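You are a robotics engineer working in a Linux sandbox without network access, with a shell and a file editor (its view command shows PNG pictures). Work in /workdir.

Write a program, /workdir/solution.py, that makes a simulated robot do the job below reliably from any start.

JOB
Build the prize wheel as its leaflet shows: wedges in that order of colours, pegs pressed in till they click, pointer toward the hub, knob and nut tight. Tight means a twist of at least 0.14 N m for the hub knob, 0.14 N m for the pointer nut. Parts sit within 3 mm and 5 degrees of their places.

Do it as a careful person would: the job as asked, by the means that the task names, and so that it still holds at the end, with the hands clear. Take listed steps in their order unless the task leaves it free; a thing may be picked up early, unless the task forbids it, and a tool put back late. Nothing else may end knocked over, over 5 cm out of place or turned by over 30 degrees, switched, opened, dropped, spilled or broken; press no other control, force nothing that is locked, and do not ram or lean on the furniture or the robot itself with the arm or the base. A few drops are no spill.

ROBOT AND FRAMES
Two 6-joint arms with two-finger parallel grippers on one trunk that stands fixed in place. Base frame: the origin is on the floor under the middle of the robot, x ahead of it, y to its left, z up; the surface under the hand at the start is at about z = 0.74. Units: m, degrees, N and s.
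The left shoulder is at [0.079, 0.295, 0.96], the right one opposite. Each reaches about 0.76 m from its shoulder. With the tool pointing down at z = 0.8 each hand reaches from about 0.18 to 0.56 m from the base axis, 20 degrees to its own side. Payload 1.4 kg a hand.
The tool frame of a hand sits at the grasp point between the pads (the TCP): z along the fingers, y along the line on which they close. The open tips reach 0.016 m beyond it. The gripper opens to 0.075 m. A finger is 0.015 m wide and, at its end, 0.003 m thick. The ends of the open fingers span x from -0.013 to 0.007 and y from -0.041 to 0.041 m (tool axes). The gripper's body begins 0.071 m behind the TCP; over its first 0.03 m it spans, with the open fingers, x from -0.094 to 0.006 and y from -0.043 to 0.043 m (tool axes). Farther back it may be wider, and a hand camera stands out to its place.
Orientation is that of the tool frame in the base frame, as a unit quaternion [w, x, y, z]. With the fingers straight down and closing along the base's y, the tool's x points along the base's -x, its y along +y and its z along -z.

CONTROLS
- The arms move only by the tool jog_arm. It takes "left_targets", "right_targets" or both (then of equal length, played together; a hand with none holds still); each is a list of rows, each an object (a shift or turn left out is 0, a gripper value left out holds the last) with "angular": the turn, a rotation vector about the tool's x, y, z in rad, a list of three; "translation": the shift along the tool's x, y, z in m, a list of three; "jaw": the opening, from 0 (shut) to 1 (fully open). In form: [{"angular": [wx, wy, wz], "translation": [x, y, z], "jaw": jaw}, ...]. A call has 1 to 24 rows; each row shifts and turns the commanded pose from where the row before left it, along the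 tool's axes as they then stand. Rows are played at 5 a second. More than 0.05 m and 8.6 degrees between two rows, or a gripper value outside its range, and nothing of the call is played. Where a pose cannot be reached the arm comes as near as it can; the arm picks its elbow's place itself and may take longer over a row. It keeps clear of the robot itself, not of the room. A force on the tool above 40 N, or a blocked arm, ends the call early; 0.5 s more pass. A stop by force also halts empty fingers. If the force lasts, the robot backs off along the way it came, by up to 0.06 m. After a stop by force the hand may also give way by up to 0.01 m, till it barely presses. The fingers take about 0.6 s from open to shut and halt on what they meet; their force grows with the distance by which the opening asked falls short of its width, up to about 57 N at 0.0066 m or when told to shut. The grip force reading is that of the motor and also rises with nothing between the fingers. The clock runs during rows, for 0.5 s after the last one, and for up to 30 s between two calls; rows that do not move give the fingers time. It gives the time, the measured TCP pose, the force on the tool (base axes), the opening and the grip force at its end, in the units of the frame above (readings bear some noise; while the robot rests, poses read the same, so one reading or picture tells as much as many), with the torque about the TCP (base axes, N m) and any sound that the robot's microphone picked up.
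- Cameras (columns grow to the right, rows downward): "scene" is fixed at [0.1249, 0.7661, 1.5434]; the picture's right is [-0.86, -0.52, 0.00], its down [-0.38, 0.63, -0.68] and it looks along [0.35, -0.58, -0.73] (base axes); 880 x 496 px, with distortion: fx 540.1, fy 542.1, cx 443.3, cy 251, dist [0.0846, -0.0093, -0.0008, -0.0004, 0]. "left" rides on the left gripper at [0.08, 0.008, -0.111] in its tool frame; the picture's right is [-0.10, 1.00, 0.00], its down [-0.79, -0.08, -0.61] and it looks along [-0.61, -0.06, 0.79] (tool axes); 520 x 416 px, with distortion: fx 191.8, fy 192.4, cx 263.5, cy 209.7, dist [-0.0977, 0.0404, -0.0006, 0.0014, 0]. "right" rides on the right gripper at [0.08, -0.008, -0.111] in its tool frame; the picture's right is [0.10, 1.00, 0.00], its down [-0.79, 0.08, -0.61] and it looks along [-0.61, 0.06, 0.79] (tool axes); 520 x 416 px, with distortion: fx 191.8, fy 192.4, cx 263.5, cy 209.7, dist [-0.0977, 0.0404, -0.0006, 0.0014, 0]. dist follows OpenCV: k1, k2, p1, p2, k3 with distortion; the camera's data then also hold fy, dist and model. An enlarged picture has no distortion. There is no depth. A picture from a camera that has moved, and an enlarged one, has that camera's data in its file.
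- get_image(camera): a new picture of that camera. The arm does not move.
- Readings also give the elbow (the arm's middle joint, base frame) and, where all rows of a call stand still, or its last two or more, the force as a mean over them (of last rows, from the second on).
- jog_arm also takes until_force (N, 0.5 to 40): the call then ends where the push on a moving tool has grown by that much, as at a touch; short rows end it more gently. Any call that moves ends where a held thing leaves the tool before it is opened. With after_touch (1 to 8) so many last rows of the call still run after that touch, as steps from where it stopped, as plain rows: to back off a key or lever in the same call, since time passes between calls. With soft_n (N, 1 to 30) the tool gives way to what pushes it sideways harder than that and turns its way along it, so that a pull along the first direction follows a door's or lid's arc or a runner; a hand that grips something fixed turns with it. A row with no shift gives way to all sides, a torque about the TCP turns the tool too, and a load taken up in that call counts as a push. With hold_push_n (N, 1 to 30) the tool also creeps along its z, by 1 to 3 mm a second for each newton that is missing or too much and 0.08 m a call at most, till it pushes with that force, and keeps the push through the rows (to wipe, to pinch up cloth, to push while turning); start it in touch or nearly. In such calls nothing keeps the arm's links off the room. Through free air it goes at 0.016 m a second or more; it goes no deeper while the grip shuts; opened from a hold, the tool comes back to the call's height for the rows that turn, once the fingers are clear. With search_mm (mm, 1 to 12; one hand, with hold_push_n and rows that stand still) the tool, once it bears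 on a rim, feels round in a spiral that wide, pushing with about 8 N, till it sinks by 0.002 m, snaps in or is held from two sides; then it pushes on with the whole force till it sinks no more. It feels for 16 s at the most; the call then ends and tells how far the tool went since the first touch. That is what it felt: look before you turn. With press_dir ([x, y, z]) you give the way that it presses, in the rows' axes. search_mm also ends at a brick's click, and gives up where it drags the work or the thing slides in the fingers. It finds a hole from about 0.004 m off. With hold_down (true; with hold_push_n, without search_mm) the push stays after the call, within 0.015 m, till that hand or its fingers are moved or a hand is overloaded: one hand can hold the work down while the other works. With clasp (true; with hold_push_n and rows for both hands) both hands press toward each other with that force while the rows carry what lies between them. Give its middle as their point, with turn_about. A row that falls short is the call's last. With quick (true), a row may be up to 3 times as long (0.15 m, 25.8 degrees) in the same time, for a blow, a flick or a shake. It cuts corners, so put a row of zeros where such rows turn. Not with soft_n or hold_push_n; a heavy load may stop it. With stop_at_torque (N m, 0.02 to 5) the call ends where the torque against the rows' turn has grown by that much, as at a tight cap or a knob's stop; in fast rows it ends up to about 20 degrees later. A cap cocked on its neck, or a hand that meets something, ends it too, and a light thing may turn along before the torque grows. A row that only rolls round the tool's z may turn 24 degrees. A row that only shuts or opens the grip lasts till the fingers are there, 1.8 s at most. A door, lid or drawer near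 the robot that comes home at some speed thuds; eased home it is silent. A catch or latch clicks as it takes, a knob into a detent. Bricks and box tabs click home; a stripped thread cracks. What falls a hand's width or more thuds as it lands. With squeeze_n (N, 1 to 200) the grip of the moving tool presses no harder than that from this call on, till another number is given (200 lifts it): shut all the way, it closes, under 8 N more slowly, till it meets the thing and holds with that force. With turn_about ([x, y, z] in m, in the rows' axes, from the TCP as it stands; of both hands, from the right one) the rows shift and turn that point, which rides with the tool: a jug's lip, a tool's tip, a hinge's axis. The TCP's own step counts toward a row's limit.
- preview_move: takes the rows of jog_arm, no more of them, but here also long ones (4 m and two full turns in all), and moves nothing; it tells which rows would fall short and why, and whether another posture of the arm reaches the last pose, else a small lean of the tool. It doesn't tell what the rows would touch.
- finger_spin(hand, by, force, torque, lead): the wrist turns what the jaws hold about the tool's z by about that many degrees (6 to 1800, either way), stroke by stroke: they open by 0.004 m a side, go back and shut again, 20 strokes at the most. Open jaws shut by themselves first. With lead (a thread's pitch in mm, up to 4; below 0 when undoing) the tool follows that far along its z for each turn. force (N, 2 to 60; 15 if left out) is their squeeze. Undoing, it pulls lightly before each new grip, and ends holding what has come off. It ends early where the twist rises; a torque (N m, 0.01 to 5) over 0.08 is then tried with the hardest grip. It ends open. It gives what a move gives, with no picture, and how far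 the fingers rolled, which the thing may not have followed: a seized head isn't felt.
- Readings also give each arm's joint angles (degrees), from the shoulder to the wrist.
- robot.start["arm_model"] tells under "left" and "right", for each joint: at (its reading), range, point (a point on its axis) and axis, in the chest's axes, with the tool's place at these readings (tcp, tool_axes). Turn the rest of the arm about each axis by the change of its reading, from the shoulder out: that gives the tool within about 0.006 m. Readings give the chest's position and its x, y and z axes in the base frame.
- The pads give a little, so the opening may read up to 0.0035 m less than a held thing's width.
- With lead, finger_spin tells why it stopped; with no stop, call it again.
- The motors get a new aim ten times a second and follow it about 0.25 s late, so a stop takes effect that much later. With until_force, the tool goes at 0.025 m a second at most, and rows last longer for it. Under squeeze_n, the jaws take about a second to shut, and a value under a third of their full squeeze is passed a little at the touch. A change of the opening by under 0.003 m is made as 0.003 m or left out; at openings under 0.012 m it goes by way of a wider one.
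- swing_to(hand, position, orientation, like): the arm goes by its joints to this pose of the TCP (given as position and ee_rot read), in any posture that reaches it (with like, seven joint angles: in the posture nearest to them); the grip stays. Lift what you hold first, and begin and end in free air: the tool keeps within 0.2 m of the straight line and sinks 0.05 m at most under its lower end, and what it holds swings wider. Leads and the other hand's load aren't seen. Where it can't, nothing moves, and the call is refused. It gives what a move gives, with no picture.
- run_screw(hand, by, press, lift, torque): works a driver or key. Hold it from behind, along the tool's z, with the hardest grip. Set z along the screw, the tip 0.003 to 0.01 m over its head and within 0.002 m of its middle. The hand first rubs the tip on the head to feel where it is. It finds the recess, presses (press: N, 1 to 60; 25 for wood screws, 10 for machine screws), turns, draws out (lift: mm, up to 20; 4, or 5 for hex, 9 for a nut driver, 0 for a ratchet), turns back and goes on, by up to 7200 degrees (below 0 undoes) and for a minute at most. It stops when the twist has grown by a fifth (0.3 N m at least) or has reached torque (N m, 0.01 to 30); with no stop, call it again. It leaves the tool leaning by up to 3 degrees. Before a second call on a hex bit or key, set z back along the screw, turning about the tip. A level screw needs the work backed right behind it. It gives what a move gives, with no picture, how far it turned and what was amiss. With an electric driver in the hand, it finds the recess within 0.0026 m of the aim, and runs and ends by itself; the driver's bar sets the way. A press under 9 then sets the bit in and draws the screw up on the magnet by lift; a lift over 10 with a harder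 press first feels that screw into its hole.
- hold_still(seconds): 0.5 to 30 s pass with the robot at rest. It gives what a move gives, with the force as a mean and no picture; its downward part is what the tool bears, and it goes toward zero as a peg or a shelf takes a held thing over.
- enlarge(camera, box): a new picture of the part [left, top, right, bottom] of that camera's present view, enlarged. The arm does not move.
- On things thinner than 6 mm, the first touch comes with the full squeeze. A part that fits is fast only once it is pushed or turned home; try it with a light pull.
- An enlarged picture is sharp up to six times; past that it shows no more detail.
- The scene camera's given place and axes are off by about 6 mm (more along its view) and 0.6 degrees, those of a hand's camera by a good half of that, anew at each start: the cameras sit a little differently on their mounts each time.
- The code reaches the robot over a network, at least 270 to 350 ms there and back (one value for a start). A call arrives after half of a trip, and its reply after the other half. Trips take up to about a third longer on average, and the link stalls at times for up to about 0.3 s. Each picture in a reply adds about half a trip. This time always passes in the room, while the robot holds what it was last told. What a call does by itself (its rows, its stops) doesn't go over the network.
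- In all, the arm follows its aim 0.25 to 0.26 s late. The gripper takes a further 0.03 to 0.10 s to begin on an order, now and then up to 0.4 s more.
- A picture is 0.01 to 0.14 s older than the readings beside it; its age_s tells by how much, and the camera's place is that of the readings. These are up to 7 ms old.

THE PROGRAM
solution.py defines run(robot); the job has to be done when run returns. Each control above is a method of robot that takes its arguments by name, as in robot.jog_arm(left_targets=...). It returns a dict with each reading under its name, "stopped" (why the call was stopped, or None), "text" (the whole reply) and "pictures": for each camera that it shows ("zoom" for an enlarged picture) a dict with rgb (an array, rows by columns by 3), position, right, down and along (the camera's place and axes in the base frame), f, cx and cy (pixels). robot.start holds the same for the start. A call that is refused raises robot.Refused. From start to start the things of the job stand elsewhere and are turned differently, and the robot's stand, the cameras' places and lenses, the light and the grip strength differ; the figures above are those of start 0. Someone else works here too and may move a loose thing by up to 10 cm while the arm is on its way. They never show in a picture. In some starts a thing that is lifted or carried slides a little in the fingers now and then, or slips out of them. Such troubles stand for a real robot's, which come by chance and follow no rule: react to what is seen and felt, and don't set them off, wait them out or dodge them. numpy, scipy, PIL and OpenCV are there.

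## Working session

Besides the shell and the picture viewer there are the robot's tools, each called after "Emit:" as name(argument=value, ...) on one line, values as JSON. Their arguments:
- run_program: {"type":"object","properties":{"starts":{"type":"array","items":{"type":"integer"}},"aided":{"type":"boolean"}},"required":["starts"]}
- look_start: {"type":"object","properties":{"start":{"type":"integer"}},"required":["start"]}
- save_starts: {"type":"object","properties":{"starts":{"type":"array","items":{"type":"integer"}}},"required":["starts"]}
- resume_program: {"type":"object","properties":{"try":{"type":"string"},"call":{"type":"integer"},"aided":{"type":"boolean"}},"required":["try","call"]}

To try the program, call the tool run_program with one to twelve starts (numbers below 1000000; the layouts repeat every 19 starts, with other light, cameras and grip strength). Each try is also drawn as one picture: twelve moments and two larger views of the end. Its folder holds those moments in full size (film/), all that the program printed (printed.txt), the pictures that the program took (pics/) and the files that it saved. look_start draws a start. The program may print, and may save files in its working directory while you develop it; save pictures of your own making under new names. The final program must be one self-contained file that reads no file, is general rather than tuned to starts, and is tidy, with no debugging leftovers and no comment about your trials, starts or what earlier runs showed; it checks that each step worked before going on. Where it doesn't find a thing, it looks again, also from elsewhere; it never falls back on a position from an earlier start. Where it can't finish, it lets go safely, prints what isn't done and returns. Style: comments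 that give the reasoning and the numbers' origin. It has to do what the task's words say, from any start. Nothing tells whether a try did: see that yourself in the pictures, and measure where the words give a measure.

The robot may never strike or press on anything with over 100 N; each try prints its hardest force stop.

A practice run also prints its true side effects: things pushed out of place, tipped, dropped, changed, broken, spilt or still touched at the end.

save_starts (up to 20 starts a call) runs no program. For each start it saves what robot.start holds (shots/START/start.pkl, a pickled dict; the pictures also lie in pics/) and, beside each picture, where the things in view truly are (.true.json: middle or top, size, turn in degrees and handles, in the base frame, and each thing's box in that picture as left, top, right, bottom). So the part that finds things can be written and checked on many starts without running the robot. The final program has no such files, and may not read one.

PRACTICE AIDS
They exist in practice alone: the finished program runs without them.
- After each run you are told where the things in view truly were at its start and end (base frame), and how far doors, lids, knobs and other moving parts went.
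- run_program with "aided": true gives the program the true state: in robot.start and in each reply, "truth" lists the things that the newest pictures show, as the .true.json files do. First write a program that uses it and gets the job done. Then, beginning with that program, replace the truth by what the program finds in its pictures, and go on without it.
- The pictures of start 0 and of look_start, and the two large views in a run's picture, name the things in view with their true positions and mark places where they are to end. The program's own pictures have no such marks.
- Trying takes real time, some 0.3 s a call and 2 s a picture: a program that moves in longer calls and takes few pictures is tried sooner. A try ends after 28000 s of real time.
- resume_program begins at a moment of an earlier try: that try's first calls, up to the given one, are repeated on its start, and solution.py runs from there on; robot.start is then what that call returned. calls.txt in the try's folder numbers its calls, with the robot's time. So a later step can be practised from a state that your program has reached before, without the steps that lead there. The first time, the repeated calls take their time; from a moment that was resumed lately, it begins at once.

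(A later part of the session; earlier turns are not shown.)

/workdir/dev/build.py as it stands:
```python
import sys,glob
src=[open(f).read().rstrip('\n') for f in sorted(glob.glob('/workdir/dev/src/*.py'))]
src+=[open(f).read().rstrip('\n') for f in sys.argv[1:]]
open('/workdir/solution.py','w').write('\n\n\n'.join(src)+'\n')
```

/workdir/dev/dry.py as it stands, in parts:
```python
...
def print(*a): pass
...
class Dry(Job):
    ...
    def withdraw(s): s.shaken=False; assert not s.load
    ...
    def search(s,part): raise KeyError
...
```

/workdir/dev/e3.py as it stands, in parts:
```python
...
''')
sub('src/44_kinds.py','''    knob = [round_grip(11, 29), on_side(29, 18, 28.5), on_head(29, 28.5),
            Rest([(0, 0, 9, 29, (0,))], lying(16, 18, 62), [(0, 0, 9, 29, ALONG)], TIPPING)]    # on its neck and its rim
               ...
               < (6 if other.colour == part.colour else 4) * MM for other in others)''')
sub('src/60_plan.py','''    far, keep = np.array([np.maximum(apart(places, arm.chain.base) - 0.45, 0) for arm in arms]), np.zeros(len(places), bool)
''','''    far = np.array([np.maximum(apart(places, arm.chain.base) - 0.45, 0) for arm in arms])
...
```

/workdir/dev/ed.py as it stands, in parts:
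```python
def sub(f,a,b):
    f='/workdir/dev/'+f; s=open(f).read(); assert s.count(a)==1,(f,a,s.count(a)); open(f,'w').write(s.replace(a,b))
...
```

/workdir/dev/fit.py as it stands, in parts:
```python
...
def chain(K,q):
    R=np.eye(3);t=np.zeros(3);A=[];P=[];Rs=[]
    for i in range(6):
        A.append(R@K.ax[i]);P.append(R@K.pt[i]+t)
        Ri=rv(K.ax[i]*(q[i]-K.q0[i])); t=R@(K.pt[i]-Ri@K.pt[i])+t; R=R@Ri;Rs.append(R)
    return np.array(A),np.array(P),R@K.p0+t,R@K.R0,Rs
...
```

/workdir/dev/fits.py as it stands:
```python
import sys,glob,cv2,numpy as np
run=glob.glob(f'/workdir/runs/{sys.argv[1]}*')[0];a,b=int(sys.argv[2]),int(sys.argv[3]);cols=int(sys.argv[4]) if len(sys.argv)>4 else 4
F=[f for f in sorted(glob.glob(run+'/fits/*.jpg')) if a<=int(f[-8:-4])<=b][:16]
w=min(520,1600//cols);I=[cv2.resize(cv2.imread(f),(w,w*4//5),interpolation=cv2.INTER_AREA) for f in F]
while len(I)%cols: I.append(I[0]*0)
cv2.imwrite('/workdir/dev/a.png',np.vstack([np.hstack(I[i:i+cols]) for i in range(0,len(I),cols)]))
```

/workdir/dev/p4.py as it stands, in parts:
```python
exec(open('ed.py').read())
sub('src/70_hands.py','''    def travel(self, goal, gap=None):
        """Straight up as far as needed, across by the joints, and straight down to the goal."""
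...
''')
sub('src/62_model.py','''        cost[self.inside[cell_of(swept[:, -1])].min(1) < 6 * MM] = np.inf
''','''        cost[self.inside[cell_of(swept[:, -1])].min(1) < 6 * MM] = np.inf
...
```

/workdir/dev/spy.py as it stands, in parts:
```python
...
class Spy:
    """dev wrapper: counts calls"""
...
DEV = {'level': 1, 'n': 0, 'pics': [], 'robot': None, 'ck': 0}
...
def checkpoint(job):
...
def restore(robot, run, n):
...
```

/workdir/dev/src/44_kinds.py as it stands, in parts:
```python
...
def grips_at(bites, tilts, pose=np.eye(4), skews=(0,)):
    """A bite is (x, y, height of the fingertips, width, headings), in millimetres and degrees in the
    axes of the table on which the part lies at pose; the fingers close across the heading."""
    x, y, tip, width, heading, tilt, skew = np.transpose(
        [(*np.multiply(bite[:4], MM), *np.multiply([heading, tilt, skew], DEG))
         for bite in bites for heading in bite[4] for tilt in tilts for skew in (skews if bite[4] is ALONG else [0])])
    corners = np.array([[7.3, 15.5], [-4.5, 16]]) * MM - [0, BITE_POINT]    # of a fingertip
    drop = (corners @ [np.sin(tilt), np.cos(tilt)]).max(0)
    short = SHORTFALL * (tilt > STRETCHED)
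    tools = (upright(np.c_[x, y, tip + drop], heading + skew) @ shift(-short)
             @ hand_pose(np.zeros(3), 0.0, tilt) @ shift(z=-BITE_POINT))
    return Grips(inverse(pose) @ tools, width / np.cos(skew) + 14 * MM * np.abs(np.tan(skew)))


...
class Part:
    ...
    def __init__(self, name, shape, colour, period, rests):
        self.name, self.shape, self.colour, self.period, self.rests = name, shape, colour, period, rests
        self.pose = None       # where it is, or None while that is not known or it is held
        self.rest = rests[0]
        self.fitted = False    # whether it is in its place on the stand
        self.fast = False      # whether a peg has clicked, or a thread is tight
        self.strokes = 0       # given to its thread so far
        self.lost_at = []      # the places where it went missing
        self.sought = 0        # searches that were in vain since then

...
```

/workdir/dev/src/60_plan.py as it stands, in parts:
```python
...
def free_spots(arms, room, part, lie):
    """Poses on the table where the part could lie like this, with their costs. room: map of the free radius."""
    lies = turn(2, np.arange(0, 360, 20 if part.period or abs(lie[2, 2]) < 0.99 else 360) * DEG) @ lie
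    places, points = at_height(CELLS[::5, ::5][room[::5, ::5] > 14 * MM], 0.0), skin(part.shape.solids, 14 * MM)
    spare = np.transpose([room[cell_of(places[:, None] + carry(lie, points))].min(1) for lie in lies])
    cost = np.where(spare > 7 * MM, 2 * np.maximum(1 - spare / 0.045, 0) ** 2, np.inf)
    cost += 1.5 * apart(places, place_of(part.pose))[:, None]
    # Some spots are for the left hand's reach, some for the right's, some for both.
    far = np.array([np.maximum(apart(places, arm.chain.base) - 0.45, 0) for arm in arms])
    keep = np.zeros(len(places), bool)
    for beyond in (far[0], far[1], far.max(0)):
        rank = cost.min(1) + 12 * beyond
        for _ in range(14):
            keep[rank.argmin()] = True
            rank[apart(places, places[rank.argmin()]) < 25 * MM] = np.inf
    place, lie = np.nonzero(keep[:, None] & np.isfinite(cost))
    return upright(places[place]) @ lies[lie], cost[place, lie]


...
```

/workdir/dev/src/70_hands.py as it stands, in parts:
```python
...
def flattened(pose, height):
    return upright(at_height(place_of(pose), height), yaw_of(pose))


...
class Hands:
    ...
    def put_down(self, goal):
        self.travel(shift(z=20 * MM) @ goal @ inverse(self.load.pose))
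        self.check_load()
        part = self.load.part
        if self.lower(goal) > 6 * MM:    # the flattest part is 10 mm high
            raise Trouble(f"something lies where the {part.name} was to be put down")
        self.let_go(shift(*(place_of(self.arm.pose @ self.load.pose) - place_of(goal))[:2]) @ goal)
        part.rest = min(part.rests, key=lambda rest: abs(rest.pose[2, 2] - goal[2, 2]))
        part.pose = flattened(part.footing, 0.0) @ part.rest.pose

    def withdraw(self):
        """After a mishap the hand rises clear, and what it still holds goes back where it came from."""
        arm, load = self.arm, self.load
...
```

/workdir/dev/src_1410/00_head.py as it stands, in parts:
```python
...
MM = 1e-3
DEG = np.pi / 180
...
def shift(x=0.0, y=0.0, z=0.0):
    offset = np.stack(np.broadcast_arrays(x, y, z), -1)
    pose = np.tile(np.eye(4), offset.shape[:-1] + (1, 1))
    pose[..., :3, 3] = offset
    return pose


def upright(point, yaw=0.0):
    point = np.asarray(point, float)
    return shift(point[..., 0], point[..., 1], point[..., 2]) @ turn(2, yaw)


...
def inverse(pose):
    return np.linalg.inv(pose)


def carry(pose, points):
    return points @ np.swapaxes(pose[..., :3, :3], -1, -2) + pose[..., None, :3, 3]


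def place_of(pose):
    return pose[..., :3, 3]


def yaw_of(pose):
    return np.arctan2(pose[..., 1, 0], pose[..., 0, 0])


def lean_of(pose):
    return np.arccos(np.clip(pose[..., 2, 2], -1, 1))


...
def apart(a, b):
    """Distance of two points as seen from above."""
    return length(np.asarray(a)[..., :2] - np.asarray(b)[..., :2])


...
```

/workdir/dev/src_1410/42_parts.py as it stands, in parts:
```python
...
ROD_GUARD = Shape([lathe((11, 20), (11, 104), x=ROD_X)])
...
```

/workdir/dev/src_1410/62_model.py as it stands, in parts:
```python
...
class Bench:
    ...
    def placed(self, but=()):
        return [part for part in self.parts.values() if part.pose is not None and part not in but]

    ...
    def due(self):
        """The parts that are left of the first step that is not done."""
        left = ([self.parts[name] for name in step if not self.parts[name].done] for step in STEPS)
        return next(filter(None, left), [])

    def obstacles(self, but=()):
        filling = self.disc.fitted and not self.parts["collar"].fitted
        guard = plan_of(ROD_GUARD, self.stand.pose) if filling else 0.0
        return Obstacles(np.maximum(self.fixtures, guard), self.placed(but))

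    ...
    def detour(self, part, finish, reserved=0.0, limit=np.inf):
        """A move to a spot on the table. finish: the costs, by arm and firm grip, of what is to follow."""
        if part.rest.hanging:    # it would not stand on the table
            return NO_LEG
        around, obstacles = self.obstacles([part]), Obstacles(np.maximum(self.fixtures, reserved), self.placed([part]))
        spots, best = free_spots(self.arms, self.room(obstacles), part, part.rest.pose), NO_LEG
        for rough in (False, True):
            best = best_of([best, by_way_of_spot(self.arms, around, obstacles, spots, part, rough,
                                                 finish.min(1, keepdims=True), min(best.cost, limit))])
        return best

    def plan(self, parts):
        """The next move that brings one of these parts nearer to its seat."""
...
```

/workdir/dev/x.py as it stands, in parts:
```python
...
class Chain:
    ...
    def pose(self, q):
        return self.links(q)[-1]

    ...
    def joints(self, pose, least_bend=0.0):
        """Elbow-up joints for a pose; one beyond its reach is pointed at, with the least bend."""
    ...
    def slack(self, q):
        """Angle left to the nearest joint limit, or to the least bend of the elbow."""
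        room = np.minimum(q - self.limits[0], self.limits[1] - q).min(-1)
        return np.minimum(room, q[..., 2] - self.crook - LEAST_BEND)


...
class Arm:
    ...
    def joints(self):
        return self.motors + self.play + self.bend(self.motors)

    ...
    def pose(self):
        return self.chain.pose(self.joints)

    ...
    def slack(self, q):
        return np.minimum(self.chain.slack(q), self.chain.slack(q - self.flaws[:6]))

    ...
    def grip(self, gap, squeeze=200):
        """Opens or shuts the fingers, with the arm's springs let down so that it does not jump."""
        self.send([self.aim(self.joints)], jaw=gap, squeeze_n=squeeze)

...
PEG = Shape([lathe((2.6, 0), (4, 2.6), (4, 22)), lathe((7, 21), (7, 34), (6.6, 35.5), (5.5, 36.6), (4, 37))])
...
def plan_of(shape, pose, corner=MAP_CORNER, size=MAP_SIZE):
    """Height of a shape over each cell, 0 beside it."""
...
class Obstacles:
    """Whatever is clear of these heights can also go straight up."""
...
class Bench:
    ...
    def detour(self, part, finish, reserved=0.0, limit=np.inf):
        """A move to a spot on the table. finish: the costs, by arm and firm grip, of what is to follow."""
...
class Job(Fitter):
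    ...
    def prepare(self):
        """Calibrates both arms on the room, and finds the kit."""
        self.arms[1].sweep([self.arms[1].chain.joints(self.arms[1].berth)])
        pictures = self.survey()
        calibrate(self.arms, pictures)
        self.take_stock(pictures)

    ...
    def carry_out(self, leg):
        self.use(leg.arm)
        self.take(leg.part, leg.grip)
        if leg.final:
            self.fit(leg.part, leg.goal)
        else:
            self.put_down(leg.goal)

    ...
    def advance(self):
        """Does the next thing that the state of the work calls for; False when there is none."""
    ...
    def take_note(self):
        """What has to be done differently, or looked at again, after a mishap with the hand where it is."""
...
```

```bash
cd /workdir; cat > dev/t.py <<'E'
import glob,re
for f in sorted(glob.glob('/workdir/runs/0[45]*/log.txt')):
    L=open(f).read().splitlines()
    for i,l in enumerate(L):
        m=re.search(r'PLAN (peg \d|\w+( wedge)?) (\w+) cost ([\d.]+) final (\w+) tilt ([\d.]+)(.*)',l)
        if m and (float(m[6])>=45 or float(m[4])>12) and 'wedge' not in m[1]:
            nxt=[]
            for u in L[i+1:]:
                if 'CHECKPOINT' in u: break
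                if re.search(r' (gap|TROUBLE|reach) ',u) and 'change' not in u: nxt.append(u.split(' ',1)[1].replace('~ ','')[:48])
            print(f.split('/')[3],l.split()[0],m[1],m[3],m[4],'t',m[6],m[7],'|',' | '.join(nxt))
E
python3 dev/t.py; python3 dev/fits.py 056_start135 700 702 1; cat dev/src/10_chain.py | sed -n 1,96p
```

```text
043_start28 #169 bearing right 12.09 t 50.00  width 32.00 span 32.00 | reach bearing [3.0 0.9 7.8] | gap 31.00 of 32.00
044_start21 #666 peg 6 left 14.62 t 50.00  width 8.00 span 23.37 | reach peg 6 [2.3 -0.7 6.4] | gap 6.50 of 8.00
044_start21 #1129 nut left 7.87 t 46.00  width 21.00 span 21.00 | reach nut [-1.2 -0.3 0.8] | gap 20.90 of 21.00
045_start27 #787 knob right 13.35 t 53.00  width 29.00 span 29.00 | reach knob [-1.7 -1.1 -1.2] | gap 28.60 of 29.00
045_start47 #165 bearing right 12.08 t 50.00  width 32.00 span 32.00 | reach bearing [0.3 0.0 4.4] | gap 30.80 of 32.00
045_start47 #739 peg 6 right 14.82 t 50.00  width 37.00 span 37.00 | reach peg 6 [1.2 0.4 5.1] | gap 35.90 of 37.00
045_start49 #657 peg 4 left 9.52 t 46.00  width 37.00 span 37.00 | reach peg 4 [-0.6 0.2 3.4] | gap 35.70 of 37.00
046_start33 #815 peg 5 left 9.82 t 46.00  width 8.00 span 8.00 | reach peg 5 [0.2 0.4 1.2] | gap 6.70 of 8.00
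046_start33 #870 peg 2 left 10.59 t 46.00  width 37.00 span 37.00 | reach peg 2 [1.6 -0.2 4.9] | gap 35.80 of 37.00
047_start116 #115 nut left 9.07 t 46.00  width 21.00 span 21.00 | reach nut [0.6 0.3 5.1] | gap 20.60 of 21.00
047_start117 #188 bearing left 9.52 t 46.00  width 32.00 span 32.00 | reach bearing [-2.0 0.7 -1.2] | gap 30.50 of 32.00
047_start118 #650 bearing right 13.45 t 42.00  width 32.00 span 32.00 | TROUBLE the bearing is not where it was
047_start19 #671 peg 5 left 13.04 t 34.00  width 37.00 span 37.00 | reach peg 5 [-1.4 0.4 -0.5] | gap 35.90 of 37.00
048_start123 #204 bearing right 12.76 t 50.00  width 32.00 span 32.00 | reach bearing [-1.1 -0.1 1.2] | gap 30.80 of 32.00
048_start22 #129 peg 5 right 14.84 t 50.00  width 8.00 span 14.28 | reach peg 5 [-1.1 -0.6 -0.2] | gap 6.80 of 8.00
048_start22 #158 bearing left 9.07 t 46.00  width 32.00 span 32.00 | reach bearing [-2.4 0.7 -5.5] | gap 30.40 of 32.00
048_start38 #681 peg 4 left 12.95 t 34.00  width 37.00 span 37.00 | reach peg 4 [-2.0 -0.3 -0.1] | gap 36.00 of 37.00
048_start40 #649 peg 6 left 17.04 t 50.00  width 8.00 span 23.37 | reach peg 6 [0.5 -0.1 3.1] | gap 6.50 of 8.00
048_start40 #1100 nut left 9.55 t 46.00  width 21.00 span 21.00 | reach nut [2.0 -1.0 5.1] | gap 20.50 of 21.00
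051_start41 #162 bearing left 9.58 t 46.00  width 32.00 span 32.00 | TROUBLE the bearing lies too far off for this gr
051_start41 #170 bearing left 12.94 t 50.00  width 32.00 span 32.00 | reach bearing [0.6 -0.5 3.2] | gap 30.80 of 32.00
051_start46 #772 knob right 14.96 t 53.00  width 29.00 span 29.00 | reach knob [-0.2 -0.6 0.9] | gap 28.80 of 29.00
052_start57 #828 peg 4 left 12.79 t 34.00  width 37.00 span 37.00 | reach peg 4 [-2.0 0.4 -0.6] | gap 36.00 of 37.00
052_start57 #1035 peg 5 right 10.75 t 46.00  width 14.00 span 14.00 | TROUBLE the peg 5 is not where it was
052_start58 #748 knob right 8.17 t 50.00  width 29.00 span 29.00 | reach knob [-2.8 -0.8 -1.1] | gap 28.80 of 29.00
052_start59 #714 peg 6 left 16.97 t 50.00  width 8.00 span 23.37 | reach peg 6 [3.7 -0.9 9.0] | gap 6.70 of 8.00
052_start59 #1175 nut left 9.23 t 46.00  width 21.00 span 21.00 | reach nut [0.7 -0.1 2.9] | gap 20.40 of 21.00
052_start66 #167 bearing right 12.50 t 50.00  width 32.00 span 32.00 | reach bearing [-1.0 -0.7 1.5] | gap 30.70 of 32.00
052_start66 #761 peg 6 right 15.59 t 50.00  width 37.00 span 37.00 | reach peg 6 [1.0 0.4 4.5] | gap 35.80 of 37.00
052_start68 #691 peg 5 left 10.35 t 46.00  width 14.00 span 31.44 | reach peg 5 [-0.8 0.0 2.1] | gap 18.20 of 14.00 | TROUBLE the fingers did not close on the peg 5
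052_start68 #704 peg 5 left 11.15 t 46.00  width 37.00 span 37.00 | reach peg 5 [-0.0 -0.3 3.0] | gap 35.80 of 37.00
053_start60 #125 peg 5 right 14.94 t 50.00  width 8.00 span 23.37 | reach peg 5 [0.4 1.0 3.2] | gap 0.00 of 8.00 | TROUBLE the fingers did not close on the peg 5
053_start60 #150 peg 5 right 11.38 t 46.00  width 8.00 span 8.00 | reach peg 5 [0.5 -0.0 2.6] | gap 6.50 of 8.00
053_start60 #180 bearing left 9.28 t 46.00  width 32.00 span 32.00 | reach bearing [4.8 -2.4 13.2] | gap 30.20 of 32.00 | TROUBLE the left arm was stopped at 497 s: stopp
053_start65 #798 knob right 15.32 t 53.00  width 29.00 span 29.00 | reach knob [1.3 1.2 6.2] | gap 28.90 of 29.00
053_start76 #750 peg 5 left 13.15 t 34.00  width 37.00 span 37.00 | reach peg 5 [-1.7 0.1 -0.6] | gap 35.80 of 37.00
054_start78 #641 peg 6 left 16.89 t 50.00  width 8.00 span 23.37 | reach peg 6 [-1.4 0.3 0.4] | gap 6.70 of 8.00
054_start78 #1170 nut left 9.04 t 46.00  width 21.00 span 21.00 | reach nut [-2.3 0.7 -1.4] | gap 20.70 of 21.00
054_start79 #189 bearing left 9.62 t 46.00  width 32.00 span 32.00 | reach bearing [1.0 -0.0 2.7] | gap 30.30 of 32.00
054_start83 #583 peg 5 left 10.18 t 46.00  width 8.00 span 23.37 | reach peg 5 [1.1 -0.1 2.8] | gap 6.50 of 8.00
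054_start84 #790 knob right 16.25 t 53.00  width 29.00 span 29.00 | reach knob [2.9 0.9 6.4] | gap 28.90 of 29.00
054_start85 #169 bearing right 12.67 t 50.00  width 32.00 span 32.00 | reach bearing [-0.0 0.0 1.9] | gap 29.90 of 32.00
054_start85 #702 peg 6 right 15.95 t 50.00  width 37.00 span 37.00 | reach peg 6 [1.0 -0.0 4.9] | gap 0.00 of 37.00 | TROUBLE the fingers did not close on the peg 6
054_start85 #715 peg 6 right 17.56 t 50.00  width 37.00 span 37.00 | TROUBLE the peg 6 is not where it was
054_start87 #674 peg 3 left 9.53 t 46.00  width 37.00 span 37.00 | reach peg 3 [0.9 -0.1 5.3] | gap 35.80 of 37.00
055_start104 #161 bearing right 13.17 t 50.00  width 32.00 span 32.00 | reach bearing [2.6 1.2 10.4] | gap 30.90 of 32.00
055_start104 #696 peg 6 right 16.60 t 50.00  width 37.00 span 37.00 | reach peg 6 [4.7 1.3 9.1] | gap 35.80 of 37.00
055_start97 #831 peg 6 left 19.41 t 50.00  width 8.00 span 23.37 | TROUBLE the peg 6 lies too far off for this grip
055_start98 #114 peg 6 right 10.17 t 46.00  width 14.00 span 31.44 | reach peg 6 [1.3 1.1 2.6] | gap 18.30 of 14.00 | TROUBLE the fingers did not close on the peg 6
055_start98 #136 peg 6 left 10.30 t 46.00  width 14.00 span 31.44 | reach peg 6 [0.1 -0.1 2.1] | gap 18.30 of 14.00 | TROUBLE the fingers did not close on the peg 6
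055_start98 #228 bearing left 9.53 t 46.00  width 32.00 span 32.00 | TROUBLE the bearing lies too far off for this gr
055_start98 #236 bearing left 13.52 t 50.00  width 32.00 span 32.00 | reach bearing [1.0 -0.6 6.7] | gap 30.40 of 32.00
056_start106 #685 peg 4 left 10.46 t 46.00  width 37.00 span 37.00 | reach peg 4 [1.6 -0.5 6.1] | gap 35.90 of 37.00
056_start133 #652 peg 4 left 13.56 t 34.00  width 37.00 span 37.00 | reach peg 4 [-1.6 0.4 -0.4] | gap 35.80 of 37.00
056_start135 #696 peg 6 left 16.92 t 50.00  width 8.00 span 23.37 | reach peg 6 [1.3 -0.4 3.8] | gap 0.00 of 8.00 | TROUBLE the fingers did not close on the peg 6
056_start135 #1452 peg 6 right 15.75 t 50.00  width 14.00 span 14.00 | TROUBLE the peg 6 is not where it was
056_start136 #131 bearing left 8.72 t 46.00  width 32.00 span 32.00 | reach bearing [-0.2 0.1 2.8] | gap 30.60 of 32.00
056_start142 #169 bearing right 12.67 t 50.00  width 32.00 span 32.00 | reach bearing [1.7 0.5 0.2] | gap 30.80 of 32.00
056_start142 #707 peg 6 right 16.12 t 50.00  width 37.00 span 37.00 | reach peg 6 [-0.4 0.2 0.8] | gap 35.70 of 37.00
056_start154 #655 peg 6 left 16.78 t 50.00  width 8.00 span 14.28 | reach peg 6 [-2.3 0.5 -1.0] | gap 6.50 of 8.00
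056_start154 #1123 nut left 9.23 t 46.00  width 21.00 span 21.00 | reach nut [-3.6 1.2 -1.4] | gap 21.00 of 21.00
056_start161 #196 bearing right 12.79 t 50.00  width 32.00 span 32.00 | reach bearing [-1.3 -0.6 -1.2] | gap 30.90 of 32.00
056_start161 #727 peg 6 right 15.90 t 50.00  width 37.00 span 37.00 | reach peg 6 [3.8 0.7 8.5] | gap 36.00 of 37.00
# ---------------------------------------------------------------------------------------------
# The arm's geometry
# ---------------------------------------------------------------------------------------------

LEAST_BEND = 12 * DEG    # with an elbow any straighter, a millimetre of reach takes whole degrees


class Chain:
    """Closed-form kinematics of one arm, with its lengths taken from robot.start["arm_model"].

    Joints: heading, shoulder, elbow, wrist pitch, wrist swing, roll. They are signed alike for both
    arms (the readings are mirrored), and the swing is zero when the hand is straight.
    Poses are given in the table's frame, whose z is zero on the table; seat is the base frame in it.
    """

    seat = shift(z=-0.74)

    def __init__(self, start, side):
        model = start["arm_model"][side]
        point, axis = np.array(model["point"]), np.array(model["axis"])
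        chest = np.array(start["chest position"])
        self.mirror = axis[0, 2]
        self.base = chest + [point[0, 0], point[0, 1], point[1, 2]]
        self.shoulder = apart(point[1], point[0])
        self.upper = length(point[3] - point[1])
        forearm = point[4] - point[3]
        self.fore = length(forearm)
        self.crook = (model["at"][1] + model["at"][3]) * DEG - np.arccos(forearm[2] / self.fore)
        wrist = point[5] + axis[5] * np.dot(point[6] - point[5], axis[5])
        self.wrist = length(wrist - point[4])
        self.tool = np.array(model["tool_axes"]) @ (model["tcp"] - wrist)
        self.limits = np.sort([self.signed(ends) for ends in np.transpose(model["range"])], axis=0)
        tool = shift(*(chest + model["tcp"]))
        tool[:3, :3] = Rotation.from_matrix(np.transpose(model["tool_axes"])).as_matrix()
        self.mount = inverse(tool) @ camera_pose(start["pictures"][side])

    def signed(self, readings):
        a = np.asarray(readings) * DEG
        return np.array([self.mirror * a[0], a[1], a[3], a[4],
                         self.mirror * (a[5] - np.pi / 2), self.mirror * a[6]])

    def links(self, q):
        """The frame of each joint, and last that of the tool."""
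        q = np.moveaxis(np.asarray(q), -1, 0)
        steps = (self.seat @ shift(*self.base) @ turn(2, q[0]), shift(self.shoulder) @ turn(1, q[1]),
                 shift(z=self.upper) @ turn(1, q[2] - self.crook),
                 shift(z=self.fore) @ turn(1, q[3] + self.crook),
                 shift(z=self.wrist) @ turn(0, q[4]), turn(2, q[5]), shift(*self.tool))
        return list(itertools.accumulate(steps, np.matmul))

    def pose(self, q):
        return self.links(q)[-1]

    def jacobian(self, q, point):
        """Rows: turn and shift of a point that rides on the hand; columns: joints."""
        frames = self.links(q)
        axes = np.array([frame[:3, k] for frame, k in zip(frames, (2, 1, 1, 1, 0, 2))])
        arms = point - np.array([place_of(frame) for frame in frames[:6]])
        return np.hstack([axes, np.cross(axes, arms)]).T

    def joints(self, pose, least_bend=0.0):
        """Elbow-up joints for a pose; one beyond its reach is pointed at, with the least bend."""
        pose = inverse(self.seat) @ pose
        centre = place_of(pose) - pose[..., :3, :3] @ self.tool - self.base
        heading = np.arctan2(centre[..., 1], centre[..., 0])
        local = turn(2, -heading) @ pose
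        pitch = np.arctan2(local[..., 0, 2], local[..., 2, 2]) % (2 * np.pi)
        out = length(centre[..., :2]) - self.shoulder - self.wrist * np.sin(pitch)
        high = centre[..., 2] - self.wrist * np.cos(pitch)
        cosine = (out ** 2 + high ** 2 - self.upper ** 2 - self.fore ** 2) / (2 * self.upper * self.fore)
        bend = np.arccos(np.clip(cosine, -1, np.cos(least_bend)))
        shoulder = np.arctan2(out, high) - np.arctan2(self.fore * np.sin(bend),
                                                      self.upper + self.fore * np.cos(bend))
        elbow = bend + self.crook
        return np.stack([heading, shoulder, elbow, pitch - shoulder - elbow,
                         -np.arcsin(np.clip(local[..., 1, 2], -1, 1)),
                         np.arctan2(local[..., 1, 0], local[..., 1, 1])], -1)

    def steps(self, start, end, stride):
        """Joint angles along the way, at most stride apart (a turn of 8 degrees counts as 45 mm)."""
        poses = self.pose(np.linspace(start, end, 9))
        moves = np.array([difference(b, a) for a, b in zip(poses, poses[1:])])
        far = 8 * max(length(moves[:, 3:]).max(), length(moves[:, :3]).max() * 45 * MM / (8 * DEG))
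        return np.linspace(start, end, int(far / stride) + 2)[1:]

    def slack(self, q):
        """Angle left to the nearest joint limit, or to the least bend of the elbow."""
        room = np.minimum(q - self.limits[0], self.limits[1] - q).min(-1)
        return np.minimum(room, q[..., 2] - self.crook - LEAST_BEND)


def camera_pose(picture):
    pose = shift(*picture["position"])
    axes = np.transpose([picture["right"], picture["down"], picture["along"]])
    pose[:3, :3] = Rotation.from_matrix(axes).as_matrix()
    return pose
```

View /workdir/dev/a.png

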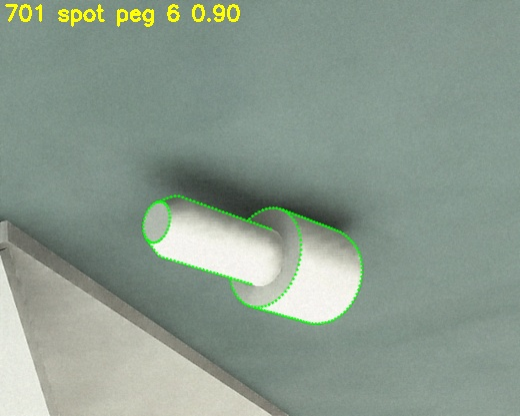

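```bash
cd /workdir/dev; grep -n "ROD_GUARD" -B2 -A1 src/42_parts.py; grep -n "^def shift" -A8 src/00_head.py; cat > e.py <<'E'
exec(open('ed.py').read())
sub('src/62_model.py','''    def obstacles(self, but=()):
        filling = self.disc.fitted and not self.parts["collar"].fitted
        guard = plan_of(ROD_GUARD, self.stand.pose) if filling else 0.0
        return Obstacles(np.maximum(self.fixtures, guard), self.placed(but))''','''    def obstacles(self, but=(), reserved=0.0):
        if self.disc.fitted and not self.parts["collar"].fitted:
            reserved = np.maximum(reserved, plan_of(ROD_GUARD, self.stand.pose))
        return Obstacles(np.maximum(self.fixtures, reserved), self.placed(but))''')
sub('src/62_model.py','''self.obstacles([part]), Obstacles(np.maximum(self.fixtures, reserved), self.placed([part]))''','''self.obstacles([part]), self.obstacles([part], reserved)''')
sub('src/60_plan.py','''    cost += 1.5 * apart(places, place_of(part.pose))[:, None]
''','''    cost += 1.5 * apart(places, place_of(part.pose))[:, None]
    for place in part.put_at:    # or the same move might be made over and over
        cost += 1.5 * (apart(places, place) < 30 * MM)[:, None]
''')
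sub('src/44_kinds.py','''        self.lost_at = []      # the places where it went missing
''','''        self.put_at = []       # the places on the table where it has been put down
        self.lost_at = []      # the places where it went missing
''')
sub('src/70_hands.py','''        part.pose = flattened(part.footing, 0.0) @ part.rest.pose

''','''        part.pose = flattened(part.footing, 0.0) @ part.rest.pose
        part.put_at.append(place_of(goal))

''')
sub('src/44_kinds.py','''    tools = (upright(np.c_[x, y, tip + drop], heading + skew) @ shift(-short)
''','''    aside = -3 * short * np.sin(skew)    # so that the finger which touches first rolls the part toward the hand
    tools = (upright(np.c_[x, y, tip + drop], heading + skew) @ shift(-short, aside)
''')
sub('src/44_kinds.py','''14 * MM * np.abs(np.tan(skew)))''','''14 * MM * np.abs(np.tan(skew)) + 2 * np.abs(aside))''')
E
python3 e.py; cd ..; python3 dev/t.py > /dev/null; cat > dev/t.py <<'E'
exec(open('dev/lib.py').read())
def note(*a,**k): pass
class Rb: start=None; Refused=KeyError
def st(run,n):
    J=restore(Rb,run,n)
    for p in J.bench.parts.values(): p.__dict__.setdefault('put_at',[])
    return J,J.bench
J,B=st('056_start152',272);L=B.plan(B.due());print(L.part.name,L.cost,L.arm.side,L.final,(place_of(L.goal)*1000).round(),round(yaw_of(L.goal)/DEG))
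J,B=st('056_start135',696);L=B.plan(B.due());print(L.part.name,L.cost,L.arm.side,L.final,L.grip.span,L.grip.width)
T=L.part.pose@L.grip.approach
print(carry(inverse(T)@L.part.pose,np.array([[0,0,0],[0,0,.022],[0,0,.037]]))*1000, (np.pi-lean_of(T))/DEG, L.arm.slack(L.arm.chain.joints(T))/DEG)
E
python3 dev/t.py
```

```text
35-              [mirrored(STAND_PLATE * [0.995, 0.993] + [0.1, 0], 19.5)])
36-# A finger that opens against the bare rod can catch on it and lift the stand, so it gets a wide berth.
37:ROD_GUARD = Shape([lathe((11, 20), (11, 104), x=ROD_X)])
38-# The room that the whole takes up when it is built.
39:def shift(x=0.0, y=0.0, z=0.0):
40-    offset = np.stack(np.broadcast_arrays(x, y, z), -1)
41-    pose = np.tile(np.eye(4), offset.shape[:-1] + (1, 1))
42-    pose[..., :3, 3] = offset
43-    return pose
44-
45-
46-def upright(point, yaw=0.0):
47-    point = np.asarray(point, float)
green wedge 4.635077237215599 right False [481. -29.   0.] -100
peg 6 17.545398983074744 left False 0.023275203345094753 0.008
[[  4.957  -6.93   10.514]
 [ -8.155   1.311  26.14 ]
 [-17.094   6.93   36.793]] 49.99999999999999 12.447589537175547
```

```bash
cd /workdir; cat > dev/x9.py <<'E'
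def main(robot):
    robot = DEV['robot'] = Spy(robot); job = DEV['job'] = Job(robot); B = job.bench
    def far(): return max((p for p in B.placed() if p.shape is PEG), key=lambda p: min(apart(place_of(p.pose), a.chain.base) for a in job.arms))
    job.prepare(); peg = far()
    for k in range(20):
        try:
            if job.shaken: job.withdraw()
            if peg.pose is not None:
                leg = B.detour(peg, np.zeros((2, 1, len(peg.rest.firm.widths))))
                note('far', place_of(peg.pose) / MM, leg.cost)
                if leg.part and leg.cost < 30:
                    checkpoint(job); job.carry_out(leg); print('OK'); return
            job.advance()
        except Trouble as t:
            note('TROUBLE', t); print(t); job.take_note()
            if 'close on the peg' in str(t): return
E
python3 dev/build.py dev/spy.py dev/x9.py
```

```text
(no output)
```

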